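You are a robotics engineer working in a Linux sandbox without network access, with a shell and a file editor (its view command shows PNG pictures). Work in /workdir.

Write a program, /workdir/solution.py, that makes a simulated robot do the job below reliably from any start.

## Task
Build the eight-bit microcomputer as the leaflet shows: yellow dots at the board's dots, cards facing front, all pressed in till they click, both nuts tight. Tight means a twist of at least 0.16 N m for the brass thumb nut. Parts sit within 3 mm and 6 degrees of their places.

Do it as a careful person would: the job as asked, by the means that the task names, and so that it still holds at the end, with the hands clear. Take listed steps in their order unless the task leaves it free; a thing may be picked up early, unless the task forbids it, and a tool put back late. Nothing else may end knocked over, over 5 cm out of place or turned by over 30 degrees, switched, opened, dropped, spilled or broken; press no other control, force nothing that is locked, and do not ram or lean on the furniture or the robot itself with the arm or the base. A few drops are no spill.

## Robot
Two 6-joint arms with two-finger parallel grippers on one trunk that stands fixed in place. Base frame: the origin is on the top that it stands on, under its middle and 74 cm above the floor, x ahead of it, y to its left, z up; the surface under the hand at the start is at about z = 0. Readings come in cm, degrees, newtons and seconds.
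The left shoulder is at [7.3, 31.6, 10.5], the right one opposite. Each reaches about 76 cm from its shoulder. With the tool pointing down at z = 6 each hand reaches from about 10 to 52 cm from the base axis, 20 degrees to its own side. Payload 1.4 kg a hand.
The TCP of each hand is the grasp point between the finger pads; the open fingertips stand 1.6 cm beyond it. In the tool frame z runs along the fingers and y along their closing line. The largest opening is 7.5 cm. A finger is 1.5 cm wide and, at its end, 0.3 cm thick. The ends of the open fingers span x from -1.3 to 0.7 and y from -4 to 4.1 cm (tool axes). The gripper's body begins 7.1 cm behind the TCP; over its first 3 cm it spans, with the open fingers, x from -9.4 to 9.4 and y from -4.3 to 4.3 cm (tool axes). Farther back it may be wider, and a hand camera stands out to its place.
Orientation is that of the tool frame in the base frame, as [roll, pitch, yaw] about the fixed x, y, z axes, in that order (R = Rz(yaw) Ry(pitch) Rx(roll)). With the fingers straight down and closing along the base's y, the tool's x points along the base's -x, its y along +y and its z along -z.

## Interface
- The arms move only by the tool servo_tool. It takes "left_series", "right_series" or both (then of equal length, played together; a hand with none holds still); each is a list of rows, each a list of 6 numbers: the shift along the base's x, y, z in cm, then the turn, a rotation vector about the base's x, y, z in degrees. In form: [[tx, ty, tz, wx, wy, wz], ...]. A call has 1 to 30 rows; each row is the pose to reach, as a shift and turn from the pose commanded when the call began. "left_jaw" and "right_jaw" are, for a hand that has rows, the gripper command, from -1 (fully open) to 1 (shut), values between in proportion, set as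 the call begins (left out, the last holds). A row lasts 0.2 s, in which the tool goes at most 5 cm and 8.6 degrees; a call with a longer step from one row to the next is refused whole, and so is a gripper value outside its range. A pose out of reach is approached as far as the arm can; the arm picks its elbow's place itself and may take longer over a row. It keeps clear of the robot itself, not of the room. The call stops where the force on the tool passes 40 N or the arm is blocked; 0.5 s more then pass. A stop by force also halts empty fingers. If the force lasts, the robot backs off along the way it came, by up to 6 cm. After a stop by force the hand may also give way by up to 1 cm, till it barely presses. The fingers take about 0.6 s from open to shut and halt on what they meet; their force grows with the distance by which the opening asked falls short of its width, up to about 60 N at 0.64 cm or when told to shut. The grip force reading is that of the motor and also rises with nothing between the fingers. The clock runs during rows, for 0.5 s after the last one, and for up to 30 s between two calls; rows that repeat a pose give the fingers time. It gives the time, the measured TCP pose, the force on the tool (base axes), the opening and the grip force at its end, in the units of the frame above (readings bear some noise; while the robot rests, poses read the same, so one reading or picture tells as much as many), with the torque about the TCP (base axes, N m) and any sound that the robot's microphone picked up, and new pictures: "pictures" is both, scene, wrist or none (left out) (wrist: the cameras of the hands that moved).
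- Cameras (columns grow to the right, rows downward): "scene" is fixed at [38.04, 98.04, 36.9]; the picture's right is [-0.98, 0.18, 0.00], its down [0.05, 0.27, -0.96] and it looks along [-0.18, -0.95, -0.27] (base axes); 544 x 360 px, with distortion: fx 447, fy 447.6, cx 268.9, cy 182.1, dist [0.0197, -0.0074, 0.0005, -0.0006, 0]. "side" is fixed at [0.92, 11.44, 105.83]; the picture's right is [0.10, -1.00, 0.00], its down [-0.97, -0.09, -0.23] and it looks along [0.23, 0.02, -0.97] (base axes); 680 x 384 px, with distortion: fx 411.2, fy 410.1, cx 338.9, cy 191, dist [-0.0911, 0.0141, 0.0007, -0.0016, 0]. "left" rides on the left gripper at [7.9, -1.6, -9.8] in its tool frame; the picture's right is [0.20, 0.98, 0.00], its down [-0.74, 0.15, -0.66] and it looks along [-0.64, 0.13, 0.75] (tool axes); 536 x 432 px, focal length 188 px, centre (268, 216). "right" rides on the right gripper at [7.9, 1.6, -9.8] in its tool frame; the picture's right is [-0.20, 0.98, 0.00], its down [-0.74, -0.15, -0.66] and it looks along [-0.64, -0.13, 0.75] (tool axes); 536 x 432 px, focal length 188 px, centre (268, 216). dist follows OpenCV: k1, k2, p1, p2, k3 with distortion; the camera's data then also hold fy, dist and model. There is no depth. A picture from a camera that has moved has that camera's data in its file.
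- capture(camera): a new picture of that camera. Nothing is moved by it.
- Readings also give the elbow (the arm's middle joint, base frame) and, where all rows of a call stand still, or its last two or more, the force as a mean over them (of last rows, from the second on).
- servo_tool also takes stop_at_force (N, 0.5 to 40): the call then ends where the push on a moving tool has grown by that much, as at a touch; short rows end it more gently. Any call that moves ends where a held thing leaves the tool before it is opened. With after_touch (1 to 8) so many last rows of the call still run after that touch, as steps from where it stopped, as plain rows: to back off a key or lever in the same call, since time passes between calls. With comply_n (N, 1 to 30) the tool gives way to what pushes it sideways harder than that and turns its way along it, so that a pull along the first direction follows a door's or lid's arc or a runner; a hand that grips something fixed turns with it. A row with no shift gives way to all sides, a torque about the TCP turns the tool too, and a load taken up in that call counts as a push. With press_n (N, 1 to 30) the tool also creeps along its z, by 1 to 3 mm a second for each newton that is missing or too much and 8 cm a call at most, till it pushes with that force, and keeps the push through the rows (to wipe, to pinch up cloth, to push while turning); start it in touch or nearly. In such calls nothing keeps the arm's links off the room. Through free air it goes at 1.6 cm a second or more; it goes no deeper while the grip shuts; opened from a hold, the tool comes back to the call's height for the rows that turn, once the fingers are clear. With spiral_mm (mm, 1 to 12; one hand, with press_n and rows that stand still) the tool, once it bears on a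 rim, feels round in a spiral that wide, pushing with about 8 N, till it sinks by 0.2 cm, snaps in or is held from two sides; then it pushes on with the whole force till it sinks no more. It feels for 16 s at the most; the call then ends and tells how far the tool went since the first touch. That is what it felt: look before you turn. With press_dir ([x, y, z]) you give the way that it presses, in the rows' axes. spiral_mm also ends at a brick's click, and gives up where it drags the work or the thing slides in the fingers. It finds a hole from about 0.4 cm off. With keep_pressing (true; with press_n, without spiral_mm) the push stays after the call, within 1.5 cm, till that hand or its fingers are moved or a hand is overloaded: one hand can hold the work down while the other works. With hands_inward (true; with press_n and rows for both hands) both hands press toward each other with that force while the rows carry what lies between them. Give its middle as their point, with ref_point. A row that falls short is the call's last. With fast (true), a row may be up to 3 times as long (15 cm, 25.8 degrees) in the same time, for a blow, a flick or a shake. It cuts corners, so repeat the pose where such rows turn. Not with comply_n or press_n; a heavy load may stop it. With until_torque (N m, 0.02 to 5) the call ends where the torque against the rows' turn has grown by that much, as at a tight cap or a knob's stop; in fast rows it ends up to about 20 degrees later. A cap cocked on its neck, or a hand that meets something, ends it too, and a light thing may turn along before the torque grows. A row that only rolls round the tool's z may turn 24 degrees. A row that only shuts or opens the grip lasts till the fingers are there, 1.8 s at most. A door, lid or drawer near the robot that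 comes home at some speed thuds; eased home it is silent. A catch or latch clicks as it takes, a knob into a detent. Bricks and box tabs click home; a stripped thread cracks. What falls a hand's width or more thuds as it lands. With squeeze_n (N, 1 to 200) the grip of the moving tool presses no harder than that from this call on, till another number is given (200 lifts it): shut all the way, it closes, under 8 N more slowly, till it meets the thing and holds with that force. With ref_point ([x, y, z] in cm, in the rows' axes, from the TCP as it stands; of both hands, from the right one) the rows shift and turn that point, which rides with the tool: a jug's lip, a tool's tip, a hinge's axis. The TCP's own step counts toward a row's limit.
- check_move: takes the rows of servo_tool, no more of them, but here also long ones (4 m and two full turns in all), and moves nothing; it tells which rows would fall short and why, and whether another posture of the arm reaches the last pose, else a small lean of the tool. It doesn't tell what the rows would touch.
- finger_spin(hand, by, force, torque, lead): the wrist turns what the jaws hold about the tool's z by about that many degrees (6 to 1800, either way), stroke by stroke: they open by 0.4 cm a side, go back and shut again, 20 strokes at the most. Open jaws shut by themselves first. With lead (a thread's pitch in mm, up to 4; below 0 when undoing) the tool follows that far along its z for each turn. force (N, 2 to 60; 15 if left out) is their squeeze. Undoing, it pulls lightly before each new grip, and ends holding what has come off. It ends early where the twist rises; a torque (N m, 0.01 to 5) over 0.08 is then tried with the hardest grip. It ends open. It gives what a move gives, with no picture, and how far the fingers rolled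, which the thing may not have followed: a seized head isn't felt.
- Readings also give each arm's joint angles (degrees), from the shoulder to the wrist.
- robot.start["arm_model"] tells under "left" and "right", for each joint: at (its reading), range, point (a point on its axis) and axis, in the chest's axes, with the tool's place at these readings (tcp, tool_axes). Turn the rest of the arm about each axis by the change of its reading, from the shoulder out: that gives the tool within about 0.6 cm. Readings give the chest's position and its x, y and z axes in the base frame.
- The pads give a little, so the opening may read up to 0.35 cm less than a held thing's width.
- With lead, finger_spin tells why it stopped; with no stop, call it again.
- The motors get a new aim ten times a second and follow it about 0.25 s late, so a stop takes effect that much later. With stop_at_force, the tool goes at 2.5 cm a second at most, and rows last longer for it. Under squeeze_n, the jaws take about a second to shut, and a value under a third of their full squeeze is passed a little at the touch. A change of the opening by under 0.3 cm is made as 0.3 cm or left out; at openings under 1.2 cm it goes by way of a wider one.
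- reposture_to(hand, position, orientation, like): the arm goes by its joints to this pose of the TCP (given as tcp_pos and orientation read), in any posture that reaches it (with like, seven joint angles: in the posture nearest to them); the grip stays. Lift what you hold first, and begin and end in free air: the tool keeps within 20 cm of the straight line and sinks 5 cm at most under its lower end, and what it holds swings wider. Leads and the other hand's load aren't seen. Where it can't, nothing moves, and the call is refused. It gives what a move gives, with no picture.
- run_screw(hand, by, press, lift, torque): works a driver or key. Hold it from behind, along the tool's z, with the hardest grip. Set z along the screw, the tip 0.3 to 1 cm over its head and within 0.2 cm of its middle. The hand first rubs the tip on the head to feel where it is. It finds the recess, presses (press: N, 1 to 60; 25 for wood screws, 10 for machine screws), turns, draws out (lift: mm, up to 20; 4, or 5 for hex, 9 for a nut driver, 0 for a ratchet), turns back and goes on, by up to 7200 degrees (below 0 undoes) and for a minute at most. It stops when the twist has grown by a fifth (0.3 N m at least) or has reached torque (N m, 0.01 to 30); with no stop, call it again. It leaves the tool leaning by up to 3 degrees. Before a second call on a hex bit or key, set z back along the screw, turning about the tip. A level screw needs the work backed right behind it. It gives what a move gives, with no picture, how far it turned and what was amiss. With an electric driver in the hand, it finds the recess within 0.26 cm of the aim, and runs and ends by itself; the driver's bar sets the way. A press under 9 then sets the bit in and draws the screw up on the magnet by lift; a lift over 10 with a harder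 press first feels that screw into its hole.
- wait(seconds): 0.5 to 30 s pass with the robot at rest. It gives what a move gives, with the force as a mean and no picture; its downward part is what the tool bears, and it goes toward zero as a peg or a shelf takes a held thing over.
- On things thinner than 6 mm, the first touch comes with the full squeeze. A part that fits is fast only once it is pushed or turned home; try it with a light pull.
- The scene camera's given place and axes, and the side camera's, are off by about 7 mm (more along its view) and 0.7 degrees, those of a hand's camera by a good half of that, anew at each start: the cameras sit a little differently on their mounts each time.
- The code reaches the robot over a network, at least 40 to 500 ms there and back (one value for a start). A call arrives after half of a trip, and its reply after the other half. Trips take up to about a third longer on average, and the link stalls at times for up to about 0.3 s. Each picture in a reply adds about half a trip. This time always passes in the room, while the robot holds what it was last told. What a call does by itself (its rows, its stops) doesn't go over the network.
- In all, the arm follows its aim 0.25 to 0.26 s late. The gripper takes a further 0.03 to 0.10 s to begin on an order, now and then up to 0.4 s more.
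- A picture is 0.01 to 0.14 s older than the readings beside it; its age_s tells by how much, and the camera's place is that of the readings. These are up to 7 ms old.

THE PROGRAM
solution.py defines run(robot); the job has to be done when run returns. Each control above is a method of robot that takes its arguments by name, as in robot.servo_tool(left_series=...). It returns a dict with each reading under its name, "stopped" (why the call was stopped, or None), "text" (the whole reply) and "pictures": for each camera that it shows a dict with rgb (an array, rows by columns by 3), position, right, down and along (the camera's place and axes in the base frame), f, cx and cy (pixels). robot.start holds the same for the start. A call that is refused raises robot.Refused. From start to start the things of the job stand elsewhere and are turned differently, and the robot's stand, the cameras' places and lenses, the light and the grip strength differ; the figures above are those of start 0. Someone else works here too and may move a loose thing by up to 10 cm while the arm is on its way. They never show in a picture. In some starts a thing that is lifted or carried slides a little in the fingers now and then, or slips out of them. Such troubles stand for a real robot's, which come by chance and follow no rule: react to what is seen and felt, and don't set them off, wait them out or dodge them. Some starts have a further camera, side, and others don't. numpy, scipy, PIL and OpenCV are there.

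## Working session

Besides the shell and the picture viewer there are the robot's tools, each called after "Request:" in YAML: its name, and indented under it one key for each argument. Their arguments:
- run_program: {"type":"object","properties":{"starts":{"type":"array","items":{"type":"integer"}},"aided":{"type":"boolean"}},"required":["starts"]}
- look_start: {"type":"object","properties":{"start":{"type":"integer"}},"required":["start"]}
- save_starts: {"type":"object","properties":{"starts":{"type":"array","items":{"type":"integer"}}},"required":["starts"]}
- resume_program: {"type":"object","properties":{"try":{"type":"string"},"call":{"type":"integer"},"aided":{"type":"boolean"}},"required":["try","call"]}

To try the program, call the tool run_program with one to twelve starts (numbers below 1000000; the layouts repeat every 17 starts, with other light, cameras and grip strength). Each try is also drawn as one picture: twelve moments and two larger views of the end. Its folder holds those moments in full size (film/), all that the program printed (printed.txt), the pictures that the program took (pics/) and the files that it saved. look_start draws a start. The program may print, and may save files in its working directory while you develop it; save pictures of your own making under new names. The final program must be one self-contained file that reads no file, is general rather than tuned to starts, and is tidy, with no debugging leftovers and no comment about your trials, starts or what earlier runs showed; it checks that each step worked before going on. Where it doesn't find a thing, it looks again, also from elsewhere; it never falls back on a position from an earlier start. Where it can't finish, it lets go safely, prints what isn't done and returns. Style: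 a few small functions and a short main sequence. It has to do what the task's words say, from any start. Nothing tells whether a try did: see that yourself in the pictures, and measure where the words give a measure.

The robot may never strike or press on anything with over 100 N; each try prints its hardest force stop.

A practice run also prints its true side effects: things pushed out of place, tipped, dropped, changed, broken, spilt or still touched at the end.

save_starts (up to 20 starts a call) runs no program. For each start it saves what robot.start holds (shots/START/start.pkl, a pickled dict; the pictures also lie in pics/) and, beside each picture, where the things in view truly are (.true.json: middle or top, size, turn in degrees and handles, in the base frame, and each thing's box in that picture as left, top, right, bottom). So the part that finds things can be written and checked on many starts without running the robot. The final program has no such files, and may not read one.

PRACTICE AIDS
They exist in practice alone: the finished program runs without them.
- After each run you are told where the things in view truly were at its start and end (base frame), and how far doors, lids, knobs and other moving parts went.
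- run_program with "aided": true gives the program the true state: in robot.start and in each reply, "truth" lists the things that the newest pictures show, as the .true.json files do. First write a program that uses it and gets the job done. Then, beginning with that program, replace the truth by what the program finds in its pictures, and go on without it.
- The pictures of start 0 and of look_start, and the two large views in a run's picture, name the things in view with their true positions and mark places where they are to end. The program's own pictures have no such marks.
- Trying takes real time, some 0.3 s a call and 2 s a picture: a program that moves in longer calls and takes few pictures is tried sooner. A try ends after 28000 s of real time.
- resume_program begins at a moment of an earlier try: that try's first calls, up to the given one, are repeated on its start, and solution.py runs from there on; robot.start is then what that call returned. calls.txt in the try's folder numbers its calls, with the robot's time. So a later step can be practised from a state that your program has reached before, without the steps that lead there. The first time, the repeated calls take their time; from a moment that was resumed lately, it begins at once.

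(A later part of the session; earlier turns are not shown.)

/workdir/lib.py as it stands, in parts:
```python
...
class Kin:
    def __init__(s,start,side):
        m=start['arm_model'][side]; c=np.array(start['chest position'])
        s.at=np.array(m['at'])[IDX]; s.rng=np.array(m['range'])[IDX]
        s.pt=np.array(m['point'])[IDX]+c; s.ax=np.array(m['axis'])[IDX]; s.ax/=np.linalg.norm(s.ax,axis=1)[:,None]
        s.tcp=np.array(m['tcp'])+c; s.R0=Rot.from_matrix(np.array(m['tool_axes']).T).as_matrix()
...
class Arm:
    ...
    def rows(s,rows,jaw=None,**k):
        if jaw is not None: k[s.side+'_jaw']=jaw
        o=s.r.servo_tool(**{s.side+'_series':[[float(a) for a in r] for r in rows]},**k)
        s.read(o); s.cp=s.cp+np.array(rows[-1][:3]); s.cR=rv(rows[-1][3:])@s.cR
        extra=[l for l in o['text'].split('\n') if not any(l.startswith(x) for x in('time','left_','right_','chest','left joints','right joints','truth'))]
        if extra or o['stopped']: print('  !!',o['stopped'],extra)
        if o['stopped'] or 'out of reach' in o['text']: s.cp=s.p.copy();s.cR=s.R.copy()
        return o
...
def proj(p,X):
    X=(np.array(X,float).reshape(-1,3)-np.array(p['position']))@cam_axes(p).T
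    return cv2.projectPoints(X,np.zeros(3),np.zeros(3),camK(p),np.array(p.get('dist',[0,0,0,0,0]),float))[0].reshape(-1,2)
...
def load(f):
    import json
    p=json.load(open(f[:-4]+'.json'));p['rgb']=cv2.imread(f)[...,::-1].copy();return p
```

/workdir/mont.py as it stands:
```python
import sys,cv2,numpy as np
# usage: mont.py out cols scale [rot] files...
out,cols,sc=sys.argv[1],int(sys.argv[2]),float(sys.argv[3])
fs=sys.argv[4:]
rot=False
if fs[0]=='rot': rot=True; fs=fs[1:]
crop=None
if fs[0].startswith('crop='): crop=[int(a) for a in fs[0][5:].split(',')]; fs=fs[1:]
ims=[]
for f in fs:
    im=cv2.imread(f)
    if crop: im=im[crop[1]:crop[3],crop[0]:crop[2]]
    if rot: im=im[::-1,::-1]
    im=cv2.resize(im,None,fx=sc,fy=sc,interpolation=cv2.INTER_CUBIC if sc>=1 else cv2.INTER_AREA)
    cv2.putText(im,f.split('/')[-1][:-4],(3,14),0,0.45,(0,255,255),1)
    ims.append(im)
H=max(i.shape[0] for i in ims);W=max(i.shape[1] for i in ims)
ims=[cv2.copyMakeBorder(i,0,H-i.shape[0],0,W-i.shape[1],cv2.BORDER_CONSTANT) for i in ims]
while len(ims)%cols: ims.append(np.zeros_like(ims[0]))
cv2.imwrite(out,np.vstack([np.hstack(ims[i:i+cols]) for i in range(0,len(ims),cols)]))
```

Request:
run_program:
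  starts: [0]

```text
start 0: the program ran to its end; ended at 57 s after 51 calls; force stops 0; side effects: none; picture: runs/004_start0/film.png
truly, at the start (base frame, cm): green main board middle [38.1, 14.7, 4.9], turned -89.0 degrees; hold-down bar middle [38.1, 32.6, 0.5], turned -96.0 degrees; white processor chip middle [29.2, -10.0, 0.8], turned -89.0 degrees; black memory chip middle [19.8, -17.1, 0.8], turned -89.0 degrees; black memory chip middle [24.4, -9.8, 0.8], turned -89.0 degrees; grey window chip middle [14.8, -10.0, 0.8], turned -89.0 degrees; purple timer chip middle [24.6, -17.0, 0.8], turned -89.0 degrees; silver clock module middle [29.4, -17.4, 0.9], turned -89.0 degrees; blue relay middle [15.0, -17.2, 1.3], turned -89.0 degrees; red circuit card middle [30.4, 45.1, 3.9], turned -75.0 degrees; yellow circuit card middle [22.3, 42.9, 3.9], turned -75.0 degrees; blue circuit card middle [38.5, 47.3, 3.9], turned -75.0 degrees; white circuit card middle [34.5, 46.2, 3.9], turned -75.0 degrees; black circuit card middle [26.4, 44.0, 3.9], turned -75.0 degrees; brass thumb nut middle [34.2, -16.5, 1.1], turned -89.0 degrees; brass thumb nut middle [34.0, -9.3, 1.1], turned -89.0 degrees
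truly, at the end (base frame, cm): green main board middle [38.1, 14.7, 4.9], turned -89.0 degrees; hold-down bar middle [38.1, 32.6, 0.5], turned -96.0 degrees; white processor chip middle [29.2, -10.0, 0.8], turned -89.0 degrees; black memory chip middle [19.8, -17.1, 0.8], turned -89.0 degrees; black memory chip middle [24.4, -9.8, 0.8], turned -89.0 degrees; grey window chip middle [14.8, -10.0, 0.8], turned -89.0 degrees; purple timer chip middle [24.6, -17.0, 0.8], turned -89.0 degrees; silver clock module middle [29.4, -17.4, 0.9], turned -89.0 degrees; blue relay middle [15.0, -17.2, 1.3], turned -89.0 degrees; red circuit card middle [30.4, 45.1, 3.9], turned -75.0 degrees; yellow circuit card middle [22.3, 42.9, 3.9], turned -75.0 degrees; blue circuit card middle [38.5, 47.3, 3.9], turned -75.0 degrees; white circuit card middle [34.5, 46.2, 3.9], turned -75.0 degrees; black circuit card middle [26.4, 44.0, 3.9], turned -75.0 degrees; brass thumb nut middle [34.2, -16.5, 1.1], turned -89.0 degrees; brass thumb nut middle [34.0, -9.3, 1.1], turned -89.0 degrees
 19.8 p [37.36 29.84 14.03] err [ 1.36 -0.16  0.03] [-1.02 -5.88 -2.34] q [ 0.  13.5 85.3 75.4 88.8 -2.3] F [-4.5  1.6 -1.2] gap 7.49
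 t 21.9 p [40.31 18.89 14.1 ] err [ 0.31 -0.11  0.1 ] [-1.85 -2.69 -2.23] q [16.9 27.8 65.7 83.4 89.   4.7] F [-6.4  2.1 -3.8] gap 7.49
 t 23.9 p [39.87  8.51 14.43] err [-0.13  0.51  0.43] [-1.52 -0.27 -0.62] q [31.8 30.  61.1 77.8 89.1  1.5] F [-6.4  4.  -3. ] gap 7.49
 t 26.2 p [41.14  7.94  6.92] err [ 0.14 -0.06  0.92] [-1.3  -2.65 -4.33] q [29.5 40.  63.  74.2 90.1 25.2] F [ 0.3 -0.7  0.7] gap 7.49
 t 27.8 p [35.99  8.36  4.45] err [-0.01  0.36 -0.55] [ 0.31  0.29 -2.5 ] q [32.5 32.2 81.6 66.6 90.1 30. ] F [ 4.2 -2.6  1.1] gap 7.49
 t 30.0 p [35.58  8.31  4.19] err [-0.42  0.31 -0.81] [ 1.37  1.86 -2.97] q [ 40.5  11.3 112.4  34.  107.7  33.7] F [ 3.1 -3.   0. ] gap 7.49
 t 32.0 p [36.94  7.6  13.05] err [ 0.94 -0.4  -0.95] [ 0.05 -1.7  -2.25] q [ 40.6   8.1  96.7  49.4 109.   33.9] F [ 1.1  1.5 -1.7] gap 7.49
 t 34.1 p [31.15 19.82 15.2 ] err [ 1.15 -0.18  0.2 ] [ 0.07 -3.4  -0.35] q [ 27.4 -19.3 117.4  51.4 104.6  23.1] F [ 1.  -1.9  1.9] gap 7.49
 t 36.1 p [22.32 19.07  7.94] err [ 0.32  0.07 -0.06] [ 1.03 -0.14 -3.6 ] q [ 42.8 -32.2 139.5  49.1 109.2  34.9] F [1.6 0.1 2.1] gap 7.49
 t 38.3 p [23.06 30.21 13.82] err [ 1.06  0.21 -0.18] [ 0.9  -3.79  0.89] q [  0.2 -25.4 120.4  71.2  91.1   0.8] F [-2.4 -0.9 -2.4] gap 7.49
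 t 41.0 p [ 31.89 -12.95  11.59] err [-0.11  0.05 -0.41] [0.29 1.2  0.5 ] q [29.  17.5 86.7 76.8 89.2 28.6] F [4.9 2.1 2.6] gap 7.49
 t 42.8 p [ 32.49 -12.8    5.88] err [-0.51  0.2   0.88] [ 0.5  0.4 -0.1] q [28.8 19.5 96.9 63.7 89.4 28.8] F [0.1 0.  1.3] gap 7.49
 t 44.6 p [ 26.99 -13.21   5.03] err [-0.01 -0.21  0.03] [-0.11  1.3   0.5 ] q [ 33.2  10.6 110.5  60.   89.4  32.7] F [3.9 1.3 1.5] gap 7.49
 t 46.4 p [ 20.26 -12.88   5.02] err [0.26 0.12 0.02] [-0.01  0.9   0.9 ] q [ 42.3  -0.7 122.7  58.7  89.4  41.4] F [2.5 2.6 1.4] gap 7.49
 t 48.6 p [ 26.12 -13.07   3.59] err [-0.88 -0.07 -0.41] [-0.34  3.8  -0.12] q [ 48.1 -11.5 137.2  32.6 112.9  43.7] F [3.4 1.7 0.4] gap 7.49
 t 50.8 p [ 15.   -12.12   4.89] err [ 0.    0.88 -0.11] [0.47 1.31 2.34] q [ 78.9 -21.6 140.5  51.8 122.6  74. ] F [0.9 2.7 1.1] gap 7.49
 t 54.6 p [ 29.22 -10.17   3.94] err [ 0.22 -0.17 -0.06] [-0.41 -0.57 -3.  ] q [ 31.6  -2.7 129.5  31.3  62.5 -50.1] F [-3.4 -0.4 -1.1] gap 7.49
 t 56.8 p [ 24.57 -16.73   3.56] err [-0.43  0.27 -0.44] [2.6  0.71 0.62] q [ 42.   -0.9 125.9  53.8  87.6 -48.5] F [-2.9 -4.5 -1.4] gap 7.49
```

```bash
cd /workdir; F=($(ls runs/004_start0/pics/*_left.png)); python3 mont.py v/a.png 3 1.1 rot crop=0,0,536,300 ${F[@]:1:17}; F=($(ls runs/004_start0/pics/*_right.png)); python3 mont.py v/b.png 3 1.2 rot crop=0,0,536,300 ${F[@]:1:9}
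```

```text
(no output)
```

View /workdir/v/a.png

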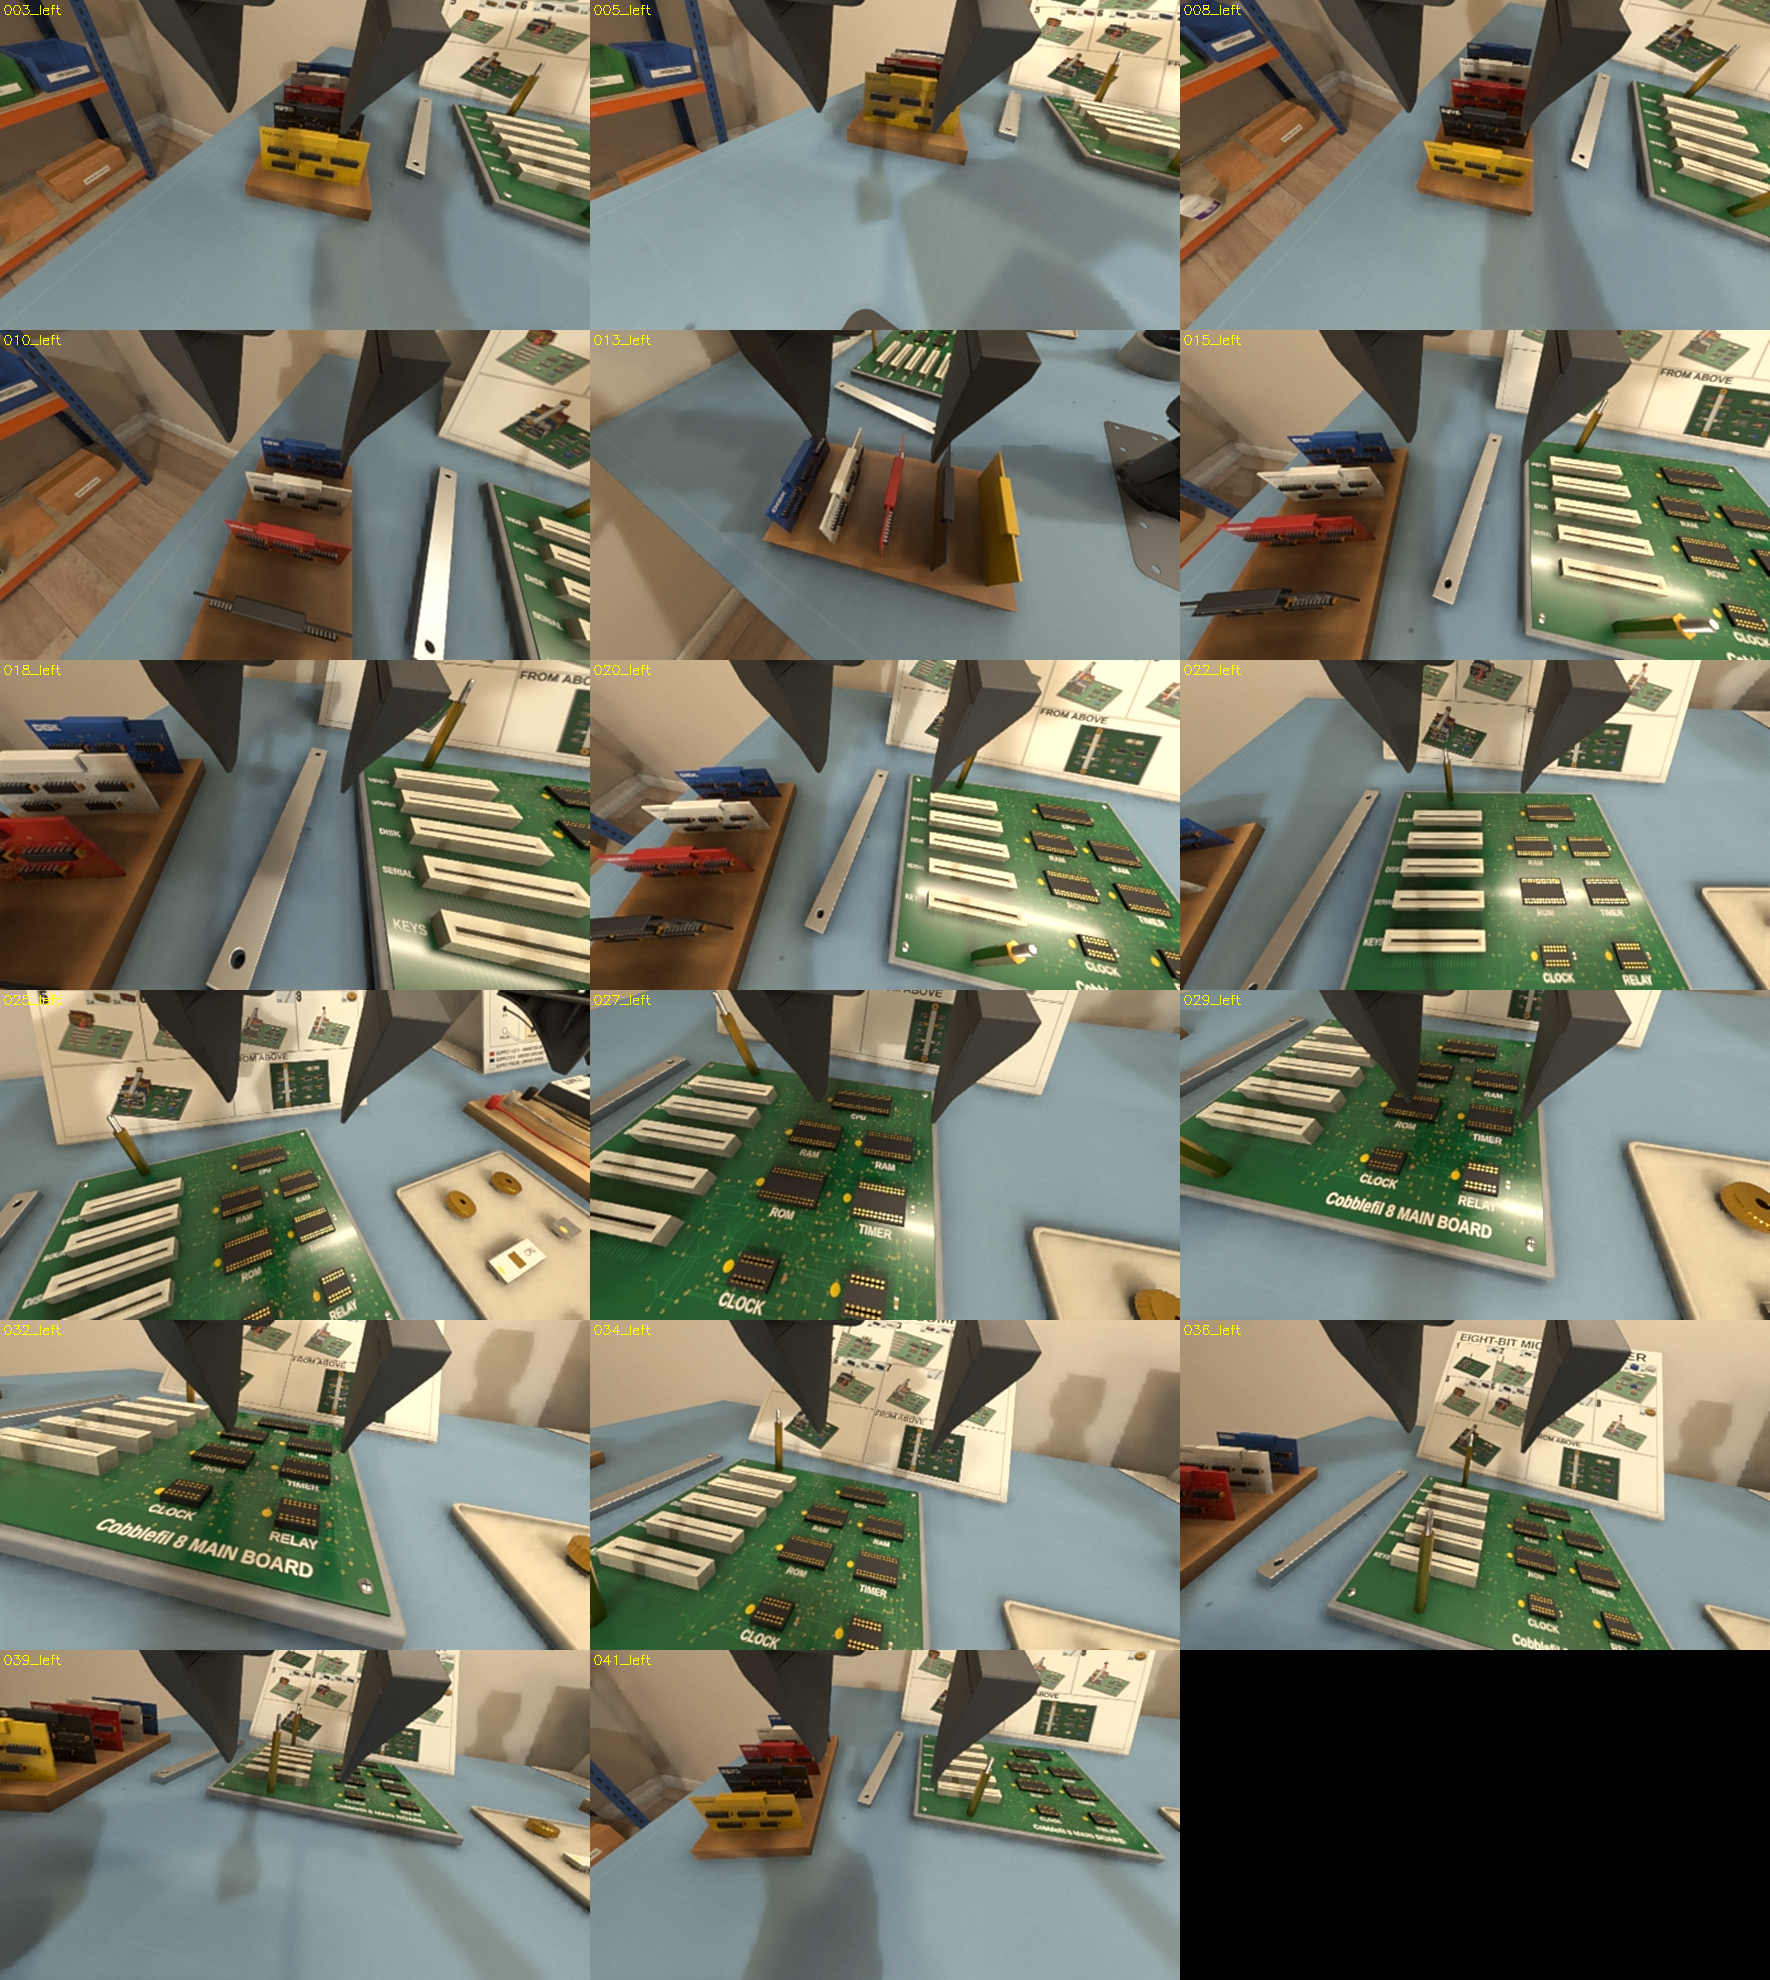

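View /workdir/v/b.png

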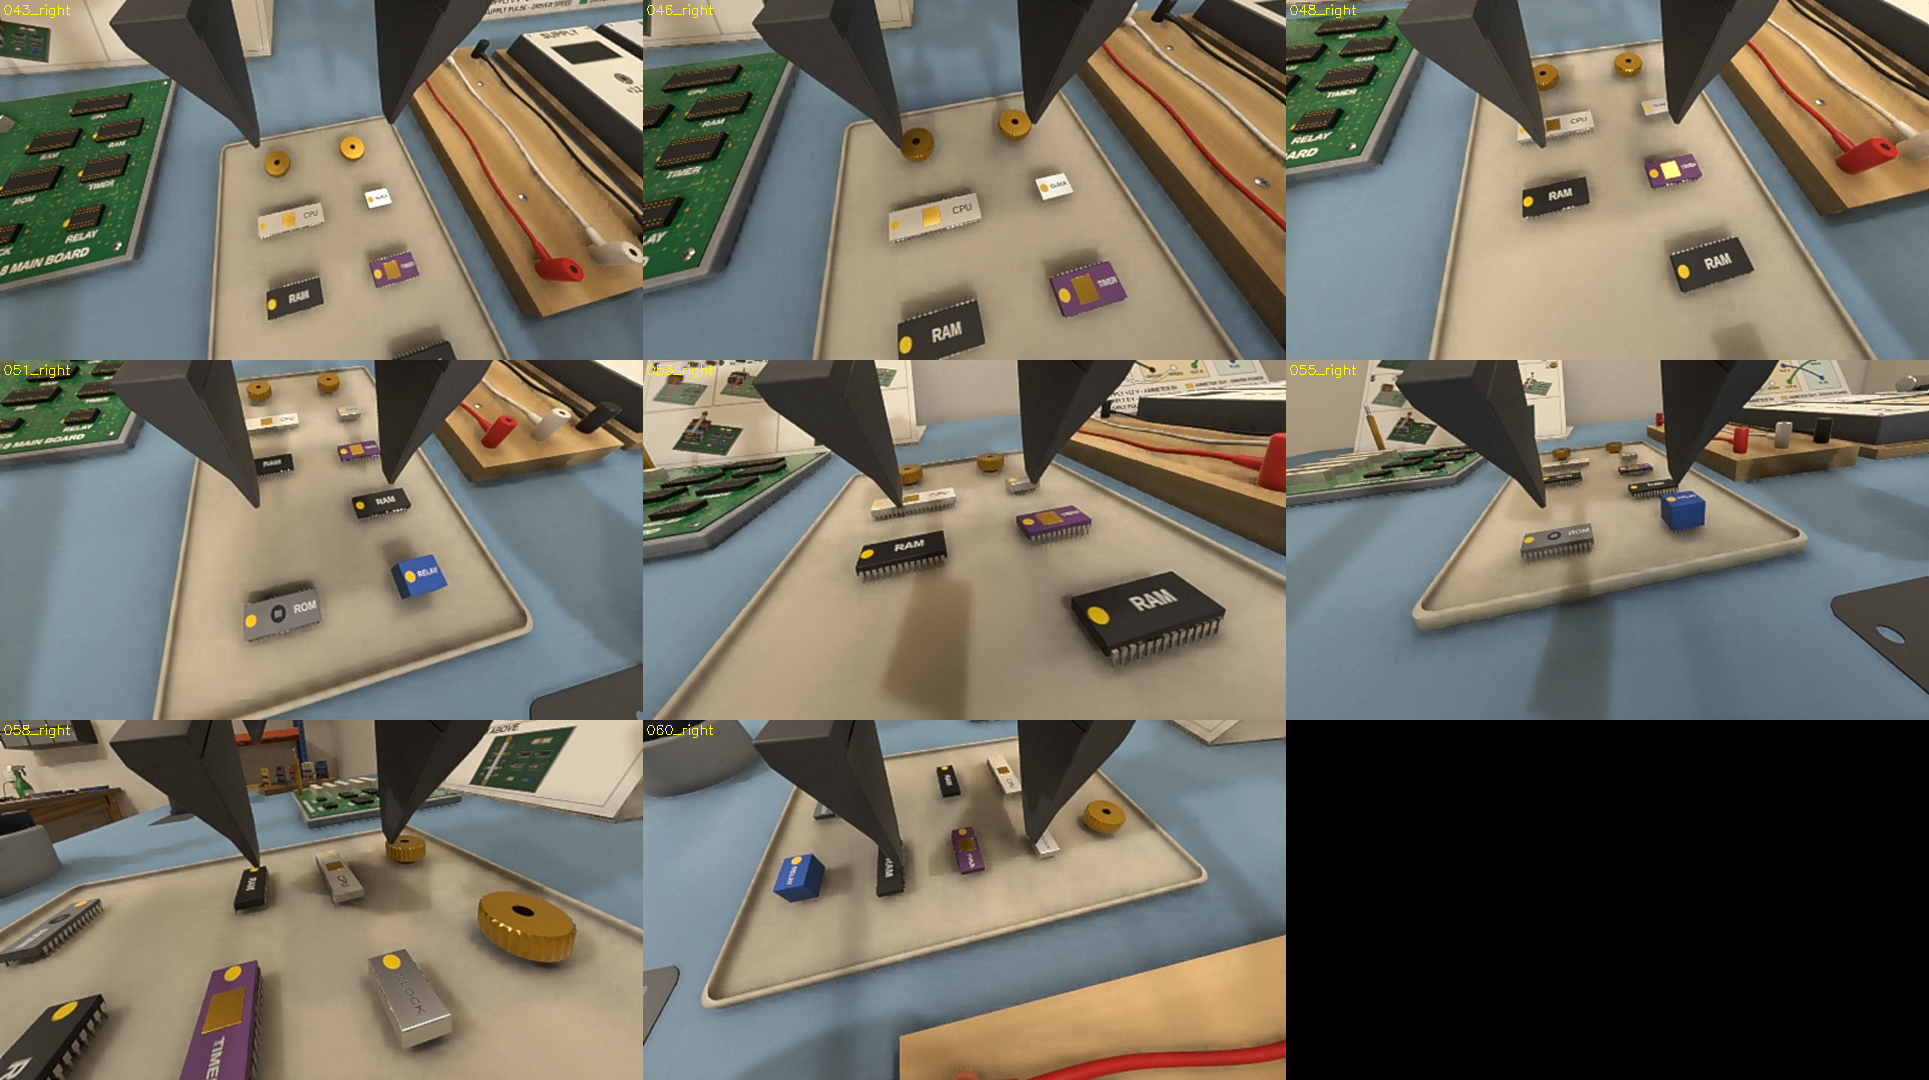

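```bash
cd /workdir
python3 - <<'EOF'
from lib import *
L=pickle.load(open('runs/004_start0/left_log.pkl','rb'))
B=Rz(-89);t=np.array([38.1,14.7,0])
S=28
U,W=np.meshgrid(np.arange(-15,15,1/S),np.arange(13,-12,-1/S))
X=np.stack([U,W,U*0+1],-1)@B.T+t
ims=[]
for i in (8,11,7,13):
    l=L[i]
    uv=proj(l['pic'],X).reshape(*U.shape,2).astype(np.float32)
    im=cv2.remap(l['pic']['rgb'][...,::-1].copy(),uv,None,cv2.INTER_CUBIC)
    ims.append(im)
cv2.imwrite('v/a.png',np.vstack([np.hstack(ims[:2]),np.hstack(ims[2:])]))
EOF
```

```text
(no output)
```

View /workdir/v/a.png

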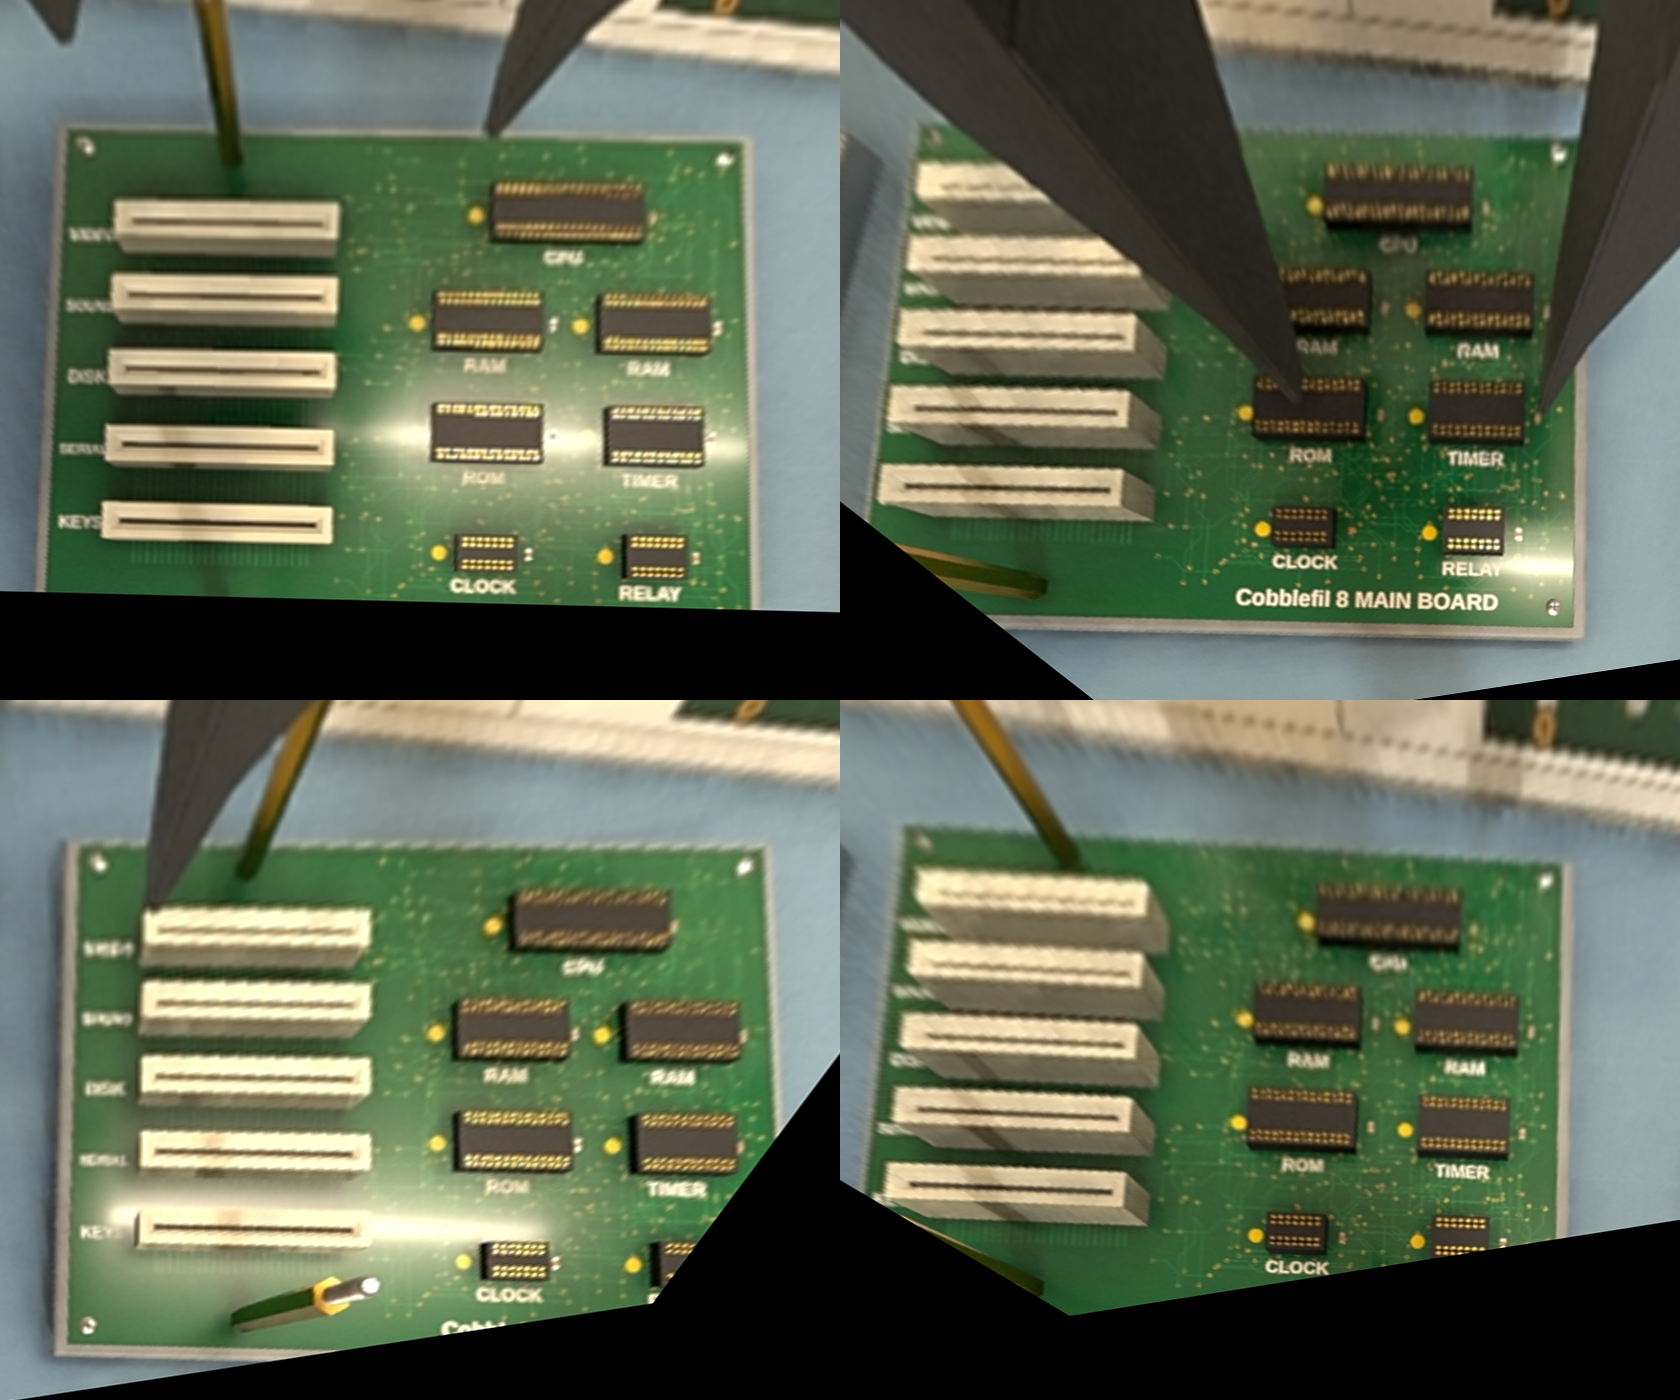

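```bash
cd /workdir; cat > trk.py <<'EOF'
import numpy as np, cv2
from scipy.spatial.transform import Rotation as Rot
F, CENTRE = 187.5, np.array([268.0, 216.0])
def pose(p=(0,0,0), turn=(0,0,0)):
    T=np.eye(4); T[:3,:3]=cv2.Rodrigues(np.radians(np.array(turn,float)))[0]; T[:3,3]=p; return T
def apply(T,X): return np.asarray(X,float)@T[:3,:3].T+T[:3,3]
def split(T): return np.r_[T[:3,3],Rot.from_matrix(T[:3,:3]).as_rotvec(degrees=True)]
inv=np.linalg.inv
def unit(v): return v/(np.linalg.norm(v,axis=-1,keepdims=True)+1e-9)
def cam_pose(p):
    T=np.eye(4);T[:3,:3]=Rot.from_matrix(np.array([p['right'],p['down'],p['along']]).T).as_matrix();T[:3,3]=p['position'];return T
def pixels(X): return X[...,:2]/np.maximum(X[...,2:],0.5)*F+CENTRE
def prism(ring,z0,z1,colour):
    return np.c_[ring,np.full(len(ring),z0)],np.c_[ring,np.full(len(ring),z1)],colour
def box(x,y,lx,ly,z0,z1,colour):
    return prism(np.array([[-1,-1],[1,-1],[1,1],[-1,1]])*[lx/2,ly/2]+[x,y],z0,z1,colour)
def disc(x,y,r,z0,z1,colour,n=12,a0=0):
    a=np.arange(n)*2*np.pi/n+a0
    return prism(np.c_[np.cos(a),np.sin(a)]*r*(1+2*np.pi**2/3/n**2/2)+[x,y],z0,z1,colour)
class Model:
    def __init__(s,solids,step=0.3,counts=None):
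        planes,s.first,rows=[],[],[];s.solids=solids;s.counts=[]
        for k,(lo,hi,_) in enumerate(solids):
            lo2,hi2=np.roll(lo,-1,0),np.roll(hi,-1,0)
            up=unit(np.cross(lo[1]-lo[0],lo[2]-lo[1]));side=unit(np.cross(lo2-lo,hi-lo))
            s.first.append(len(planes))
            planes+=[np.r_[n,n@p] for n,p in zip([up,-up,*side],[hi[0],lo[0],*lo])]
            for i in range(len(lo)):
                for a,b,n1,n2 in ((hi[i],hi2[i],up,side[i]),(lo[i],lo2[i],-up,side[i]),(lo[i],hi[i],side[i-1],side[i])):
                    L=np.linalg.norm(b-a)
                    n=counts[len(s.counts)] if counts else (max(1,int(L/step)) if L>0.06 else 0)
                    s.counts.append(n)
                    rows+=[np.r_[a+(b-a)*(j+1)/(n+1),(b-a)/L,n1,n2,k] for j in range(n)]
        s.planes=np.array(planes);rows=np.array(rows)
        s.points,s.tangents,s.n1,s.n2=np.split(rows[:,:12],4,1);s.owner=rows[:,12].astype(int)
        s.colours=np.array([c for _,_,c in solids],float)
    def cast(s,eye,dirs):
        slope=dirs@s.planes[:,:3].T;slope[np.abs(slope)<1e-9]=1e-9
        t=(s.planes[:,3]-s.planes[:,:3]@eye)/slope
        near=np.maximum.reduceat(np.where(slope<0,t,-1e9),s.first,1);far=np.minimum.reduceat(np.where(slope>0,t,1e9),s.first,1)
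        near[(near>far)|(near<0)]=np.inf
        return near.argmin(1),near.min(1)
    def edges(s,T,ground,crease=True):
        """indices of seen edge points, outward direction (3D, camera), colours inside/outside"""
        eye=inv(T)[:3,3];d=s.points-eye
        f1,f2=(s.n1*d).sum(1)<0,(s.n2*d).sum(1)<0
        X=apply(T,s.points);uv=pixels(X)
        fold=f1&f2&(s.n1[:,2]>0.9)&crease
        i=np.flatnonzero(((f1!=f2)|fold)&(X[:,2]>3)&(np.abs(uv-CENTRE)<CENTRE-3).all(1))
        out=unit(np.cross(d[i],s.tangents[i]))
        out*=np.sign((out*np.where(fold[i,None],s.n2[i]-s.n1[i],s.n1[i]+s.n2[i])).sum(1))[:,None]
        off=out*X[i,2:]/F
        k_in,t_in=s.cast(eye,d[i]-0.1*off);k_out,t_out=s.cast(eye,d[i]+0.7*off)
        a=s.colours[s.owner[i]];b=np.where(np.isfinite(t_out)[:,None],s.colours[k_out],ground)
        b=np.where(fold[i,None],a*0.72,b)
        ok=(k_in==s.owner[i])&np.isfinite(t_in)&(t_out>0.97)&(np.linalg.norm(a-b,axis=1)>25)
        return i[ok],out[ok],a[ok],b[ok]
def sample(img,uv):
    return cv2.remap(img,uv.astype(np.float32),None,cv2.INTER_LINEAR,borderMode=cv2.BORDER_REPLICATE)
def measure(img,T,P,out,a,b,reach):
    X=apply(T,P);uv=pixels(X)
    w=unit(np.cross(X,np.cross(out@T[:3,:3].T,X)))
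    tang=unit(pixels(X+0.01*np.cross(unit(X),w))-uv);n=tang[:,::-1]*[1,-1]
    n*=np.sign((n*(pixels(X+0.01*w)-uv)).sum(1))[:,None]
    s=np.arange(-2*reach-2,2*reach+2.1,0.5)
    prof=sum(sample(img,uv[:,None]+k*tang[:,None]+s[None,:,None]*n[:,None]) for k in(-1,0,1))/3
    g=((prof[:,:-2]-prof[:,2:])*unit(a-b)[:,None]).sum(2)
    g=(g[:,:-2]+2*g[:,1:-1]+g[:,2:])/4;s=s[2:-2]
    peak=(g[:,1:-1]>=g[:,:-2])&(g[:,1:-1]>g[:,2:])
    sc=np.where(peak,np.sqrt(np.clip(g[:,1:-1],0,60)),0)*np.exp(-0.5*(s[1:-1]/reach)**2)
    j=sc.argmax(1)+1;r=np.arange(len(j));l,m,h=g[r,j-1],g[r,j],g[r,j+1]
    shift=s[j]+0.25*np.clip((l-h)/np.minimum(l-2*m+h,-1e-6),-1,1)
    return uv+shift[:,None]*n,n,np.clip((m-4)/16,0,1)*(sc.max(1)>0)
def jac(T,P,n):
    X=apply(T,P);g=np.c_[n,-(n*X[:,:2]).sum(1)/X[:,2]]*F/X[:,2:];g=g@T[:3,:3]
    return np.c_[g,np.cross(P,g)*np.pi/180]
def fit(img,model,T,ground,hidden=None,reaches=(6,4,3,2,1.5,1,1),sigma=(3,3,3,10,10,10)):
    T0=T;W=np.diag(1/np.array(sigma,float)**2)
    for it,reach in enumerate(reaches):
        if it in(0,len(reaches)//2,len(reaches)-1):
            i,out,a,b=model.edges(T,ground);P=model.points[i]
            if hidden is not None:
                k=sample(hidden,pixels(apply(T,P))[None])[0]==0;i,out,a,b,P=i[k],out[k],a[k],b[k],P[k]
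        uv,n,w0=measure(img,T,P,out,a,b,reach)
        for _ in range(4):
            r=((uv-pixels(apply(T,P)))*n).sum(1);w=w0/(1+(r/(0.45*reach))**2)**2;J=jac(T,P,n)
            d=np.linalg.solve(J.T@(J*w[:,None])+W,J.T@(w*r)-W@split(inv(T0)@T));T=T@pose(d[:3],d[3:])
    return T,dict(i=i,uv=uv,n=n,w=w,r=r,q=w.mean())
def draw(rgb,model,T,info=None,z=3,ground=(0,0,255),crop=None):
    im=cv2.resize(np.ascontiguousarray(rgb[...,::-1]),None,fx=z,fy=z,interpolation=cv2.INTER_CUBIC)
    i=info['i'] if info else model.edges(T,ground)[0]
    uv=(pixels(apply(T,model.points[i]))+0.5)*z-0.5
    for k,p in enumerate(uv):
        c=(255,255,0) if not info or info['w'][k]>0.3 else (0,0,255)
        cv2.circle(im,tuple(int(round(a*16)) for a in p),12,c,-1,cv2.LINE_AA,4)
    if crop: im=im[crop[1]*z:crop[3]*z,crop[0]*z:crop[2]*z]
    return im[::-1,::-1]
GREEN,BLACK,CREAM,YELLOW,STEEL,BRASS,TABLE=(45,110,50),(50,42,40),(225,210,175),(215,180,40),(165,155,145),(130,105,25),(115,135,155)
def board_solids(p):
    S=[box(0,0,25.6,19.2,0,p['h0'],STEEL),box(0,0,p['lx'],p['ly'],p['h0'],p['h1'],GREEN)]
    for k in range(-2,3):
        y=p['sy']+k*p['sp']
        S+=[box(p['sx'],y,p['sl'],p['sw'],p['h1'],p['sh'],CREAM),box(p['sx'],y,p['gl'],p['gw'],p['sh'],p['sh']+.01,(70,55,40))]
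    for k in range(7):
        x,y,l,w=[p[c+str(k)] for c in('x','y','l','w')]
        S+=[box(x,y,l,w,p['h1'],p['kh'],BLACK),disc(p['d%d'%k],y,p['dr'],p['h1'],p['h1']+.01,YELLOW,8)]
    for y in(p['py0'],p['py1']):
        S+=[disc(p['px'],y,p['pr'],p['h1'],p['ph'],BRASS,6,p['pa']),disc(p['px'],y,p['tr'],p['ph'],p['th'],STEEL,8)]
    return S
BP=dict(h0=.8,h1=.96,lx=25,ly=18.6,sx=-6.3,sy=0,sp=2.7,sl=7.8,sw=1.1,sh=2.0,gl=6.5,gw=.2,kh=1.4,dr=.3,px=-6.3,py0=8.2,py1=-8.2,pr=.4,ph=8.0,tr=.25,th=9.8,pa=0.)
for k,(x,y,l,w) in enumerate([(6,6.3,5.4,1.8),(3.1,2.3,3.9,1.8),(9,2.3,3.9,1.8),(3.1,-1.7,3.9,1.8),(9,-1.7,3.4,1.8),(3.1,-5.8,2.1,1.3),(9,-5.8,2.1,1.5)]):
    BP.update({'x%d'%k:x,'y%d'%k:y,'l%d'%k:l,'w%d'%k:w,'d%d'%k:x-l/2-.6})
def coarse(img,model,T,ground,span=36):
    """shift of the picture that best matches the model's colours"""
    u,v=np.meshgrid(np.arange(0,536,4.)+1.5,np.arange(0,432,4.)+1.5);d=np.c_[(u.ravel()-268)/F,(v.ravel()-216)/F,np.ones(u.size)]
    k,t=model.cast(inv(T)[:3,3],d@T[:3,:3]);hit=np.isfinite(t)
    ren=np.where(hit[:,None],model.colours[k],ground).reshape(*u.shape,3).astype(np.float32)
    small=cv2.resize(img,u.shape[::-1],interpolation=cv2.INTER_AREA)
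    hp=lambda a:cv2.GaussianBlur(a,(0,0),.8)-cv2.GaussianBlur(a,(0,0),4)
    m=span//4
    sc=cv2.matchTemplate(cv2.copyMakeBorder(hp(small),m,m,m,m,cv2.BORDER_CONSTANT),hp(ren),cv2.TM_CCORR)
    s=(np.array(cv2.minMaxLoc(sc)[3])-m)*4
    c=(d[hit]*t[hit,None]).mean(0)
    return pose(np.r_[s*c[2]/F,0])@T
EOF
cat > ba0.py <<'EOF'
from lib import *
from trk import *
import time
L=pickle.load(open('runs/004_start0/left_log.pkl','rb'))
M=Model(board_solids(BP))
B=pose([38.1,14.7,0],[0,0,-89])
res=[]
for k in (5,7,8,9,10,11,12,13,14):
    p=L[k]['pic'];img=p['rgb'].astype(np.float32);T=inv(cam_pose(p))@B
    t=time.time();T=coarse(img,M,T,TABLE)
    T,info=fit(img,M,T,TABLE,reaches=(8,6,6,4,4,3,3,2,2,2))
    print(k,info['q'],len(info['i']),split(inv(cam_pose(p))@B@inv(T)),time.time()-t)
    cv2.imwrite(f'v/f{k:02d}.png',draw(p['rgb'],M,T,info,z=2,crop=(0,0,536,260)));res.append((p['rgb'],T))
pickle.dump(res,open('ba_in.pkl','wb'))
EOF
rm -f v/f*.png; python3 ba0.py; python3 mont.py v/a.png 2 0.8 v/f{07,08,09,11,12,14}.png
```

```text
5 0.34984950236057194 1729 [-0.32 -0.91 -0.41 -3.96  1.4  -0.27] 0.1987607479095459
7 0.354817214852142 1842 [-0.56 -1.01 -0.42 -4.12  1.5  -0.95] 0.16577506065368652
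8 0.4181240549242598 1563 [-1.33 -0.74 -0.5  -3.58  1.93 -0.49] 0.1430988311767578
9 0.4047025545384497 1260 [-1.8  -0.61 -0.21 -3.28  2.3  -0.45] 0.12594127655029297
10 0.35151010084804885 1459 [-1.42 -1.23 -0.59 -3.96  0.17 -0.75] 0.139052152633667
11 0.2926457431814828 1711 [-1.53 -1.92  0.12 -5.95  0.81 -1.01] 0.15485024452209473
12 0.15232089210253025 1458 [ 0.75 -0.26 -0.18  0.69 -2.51 -1.7 ] 0.13351964950561523
13 0.4089518555556258 1560 [-1.57 -0.65 -1.15 -3.88  0.72 -2.04] 0.13516807556152344
14 0.40887426163118684 1719 [-1.15 -0.37 -1.2  -3.82  0.88 -2.03] 0.1520836353302002
```

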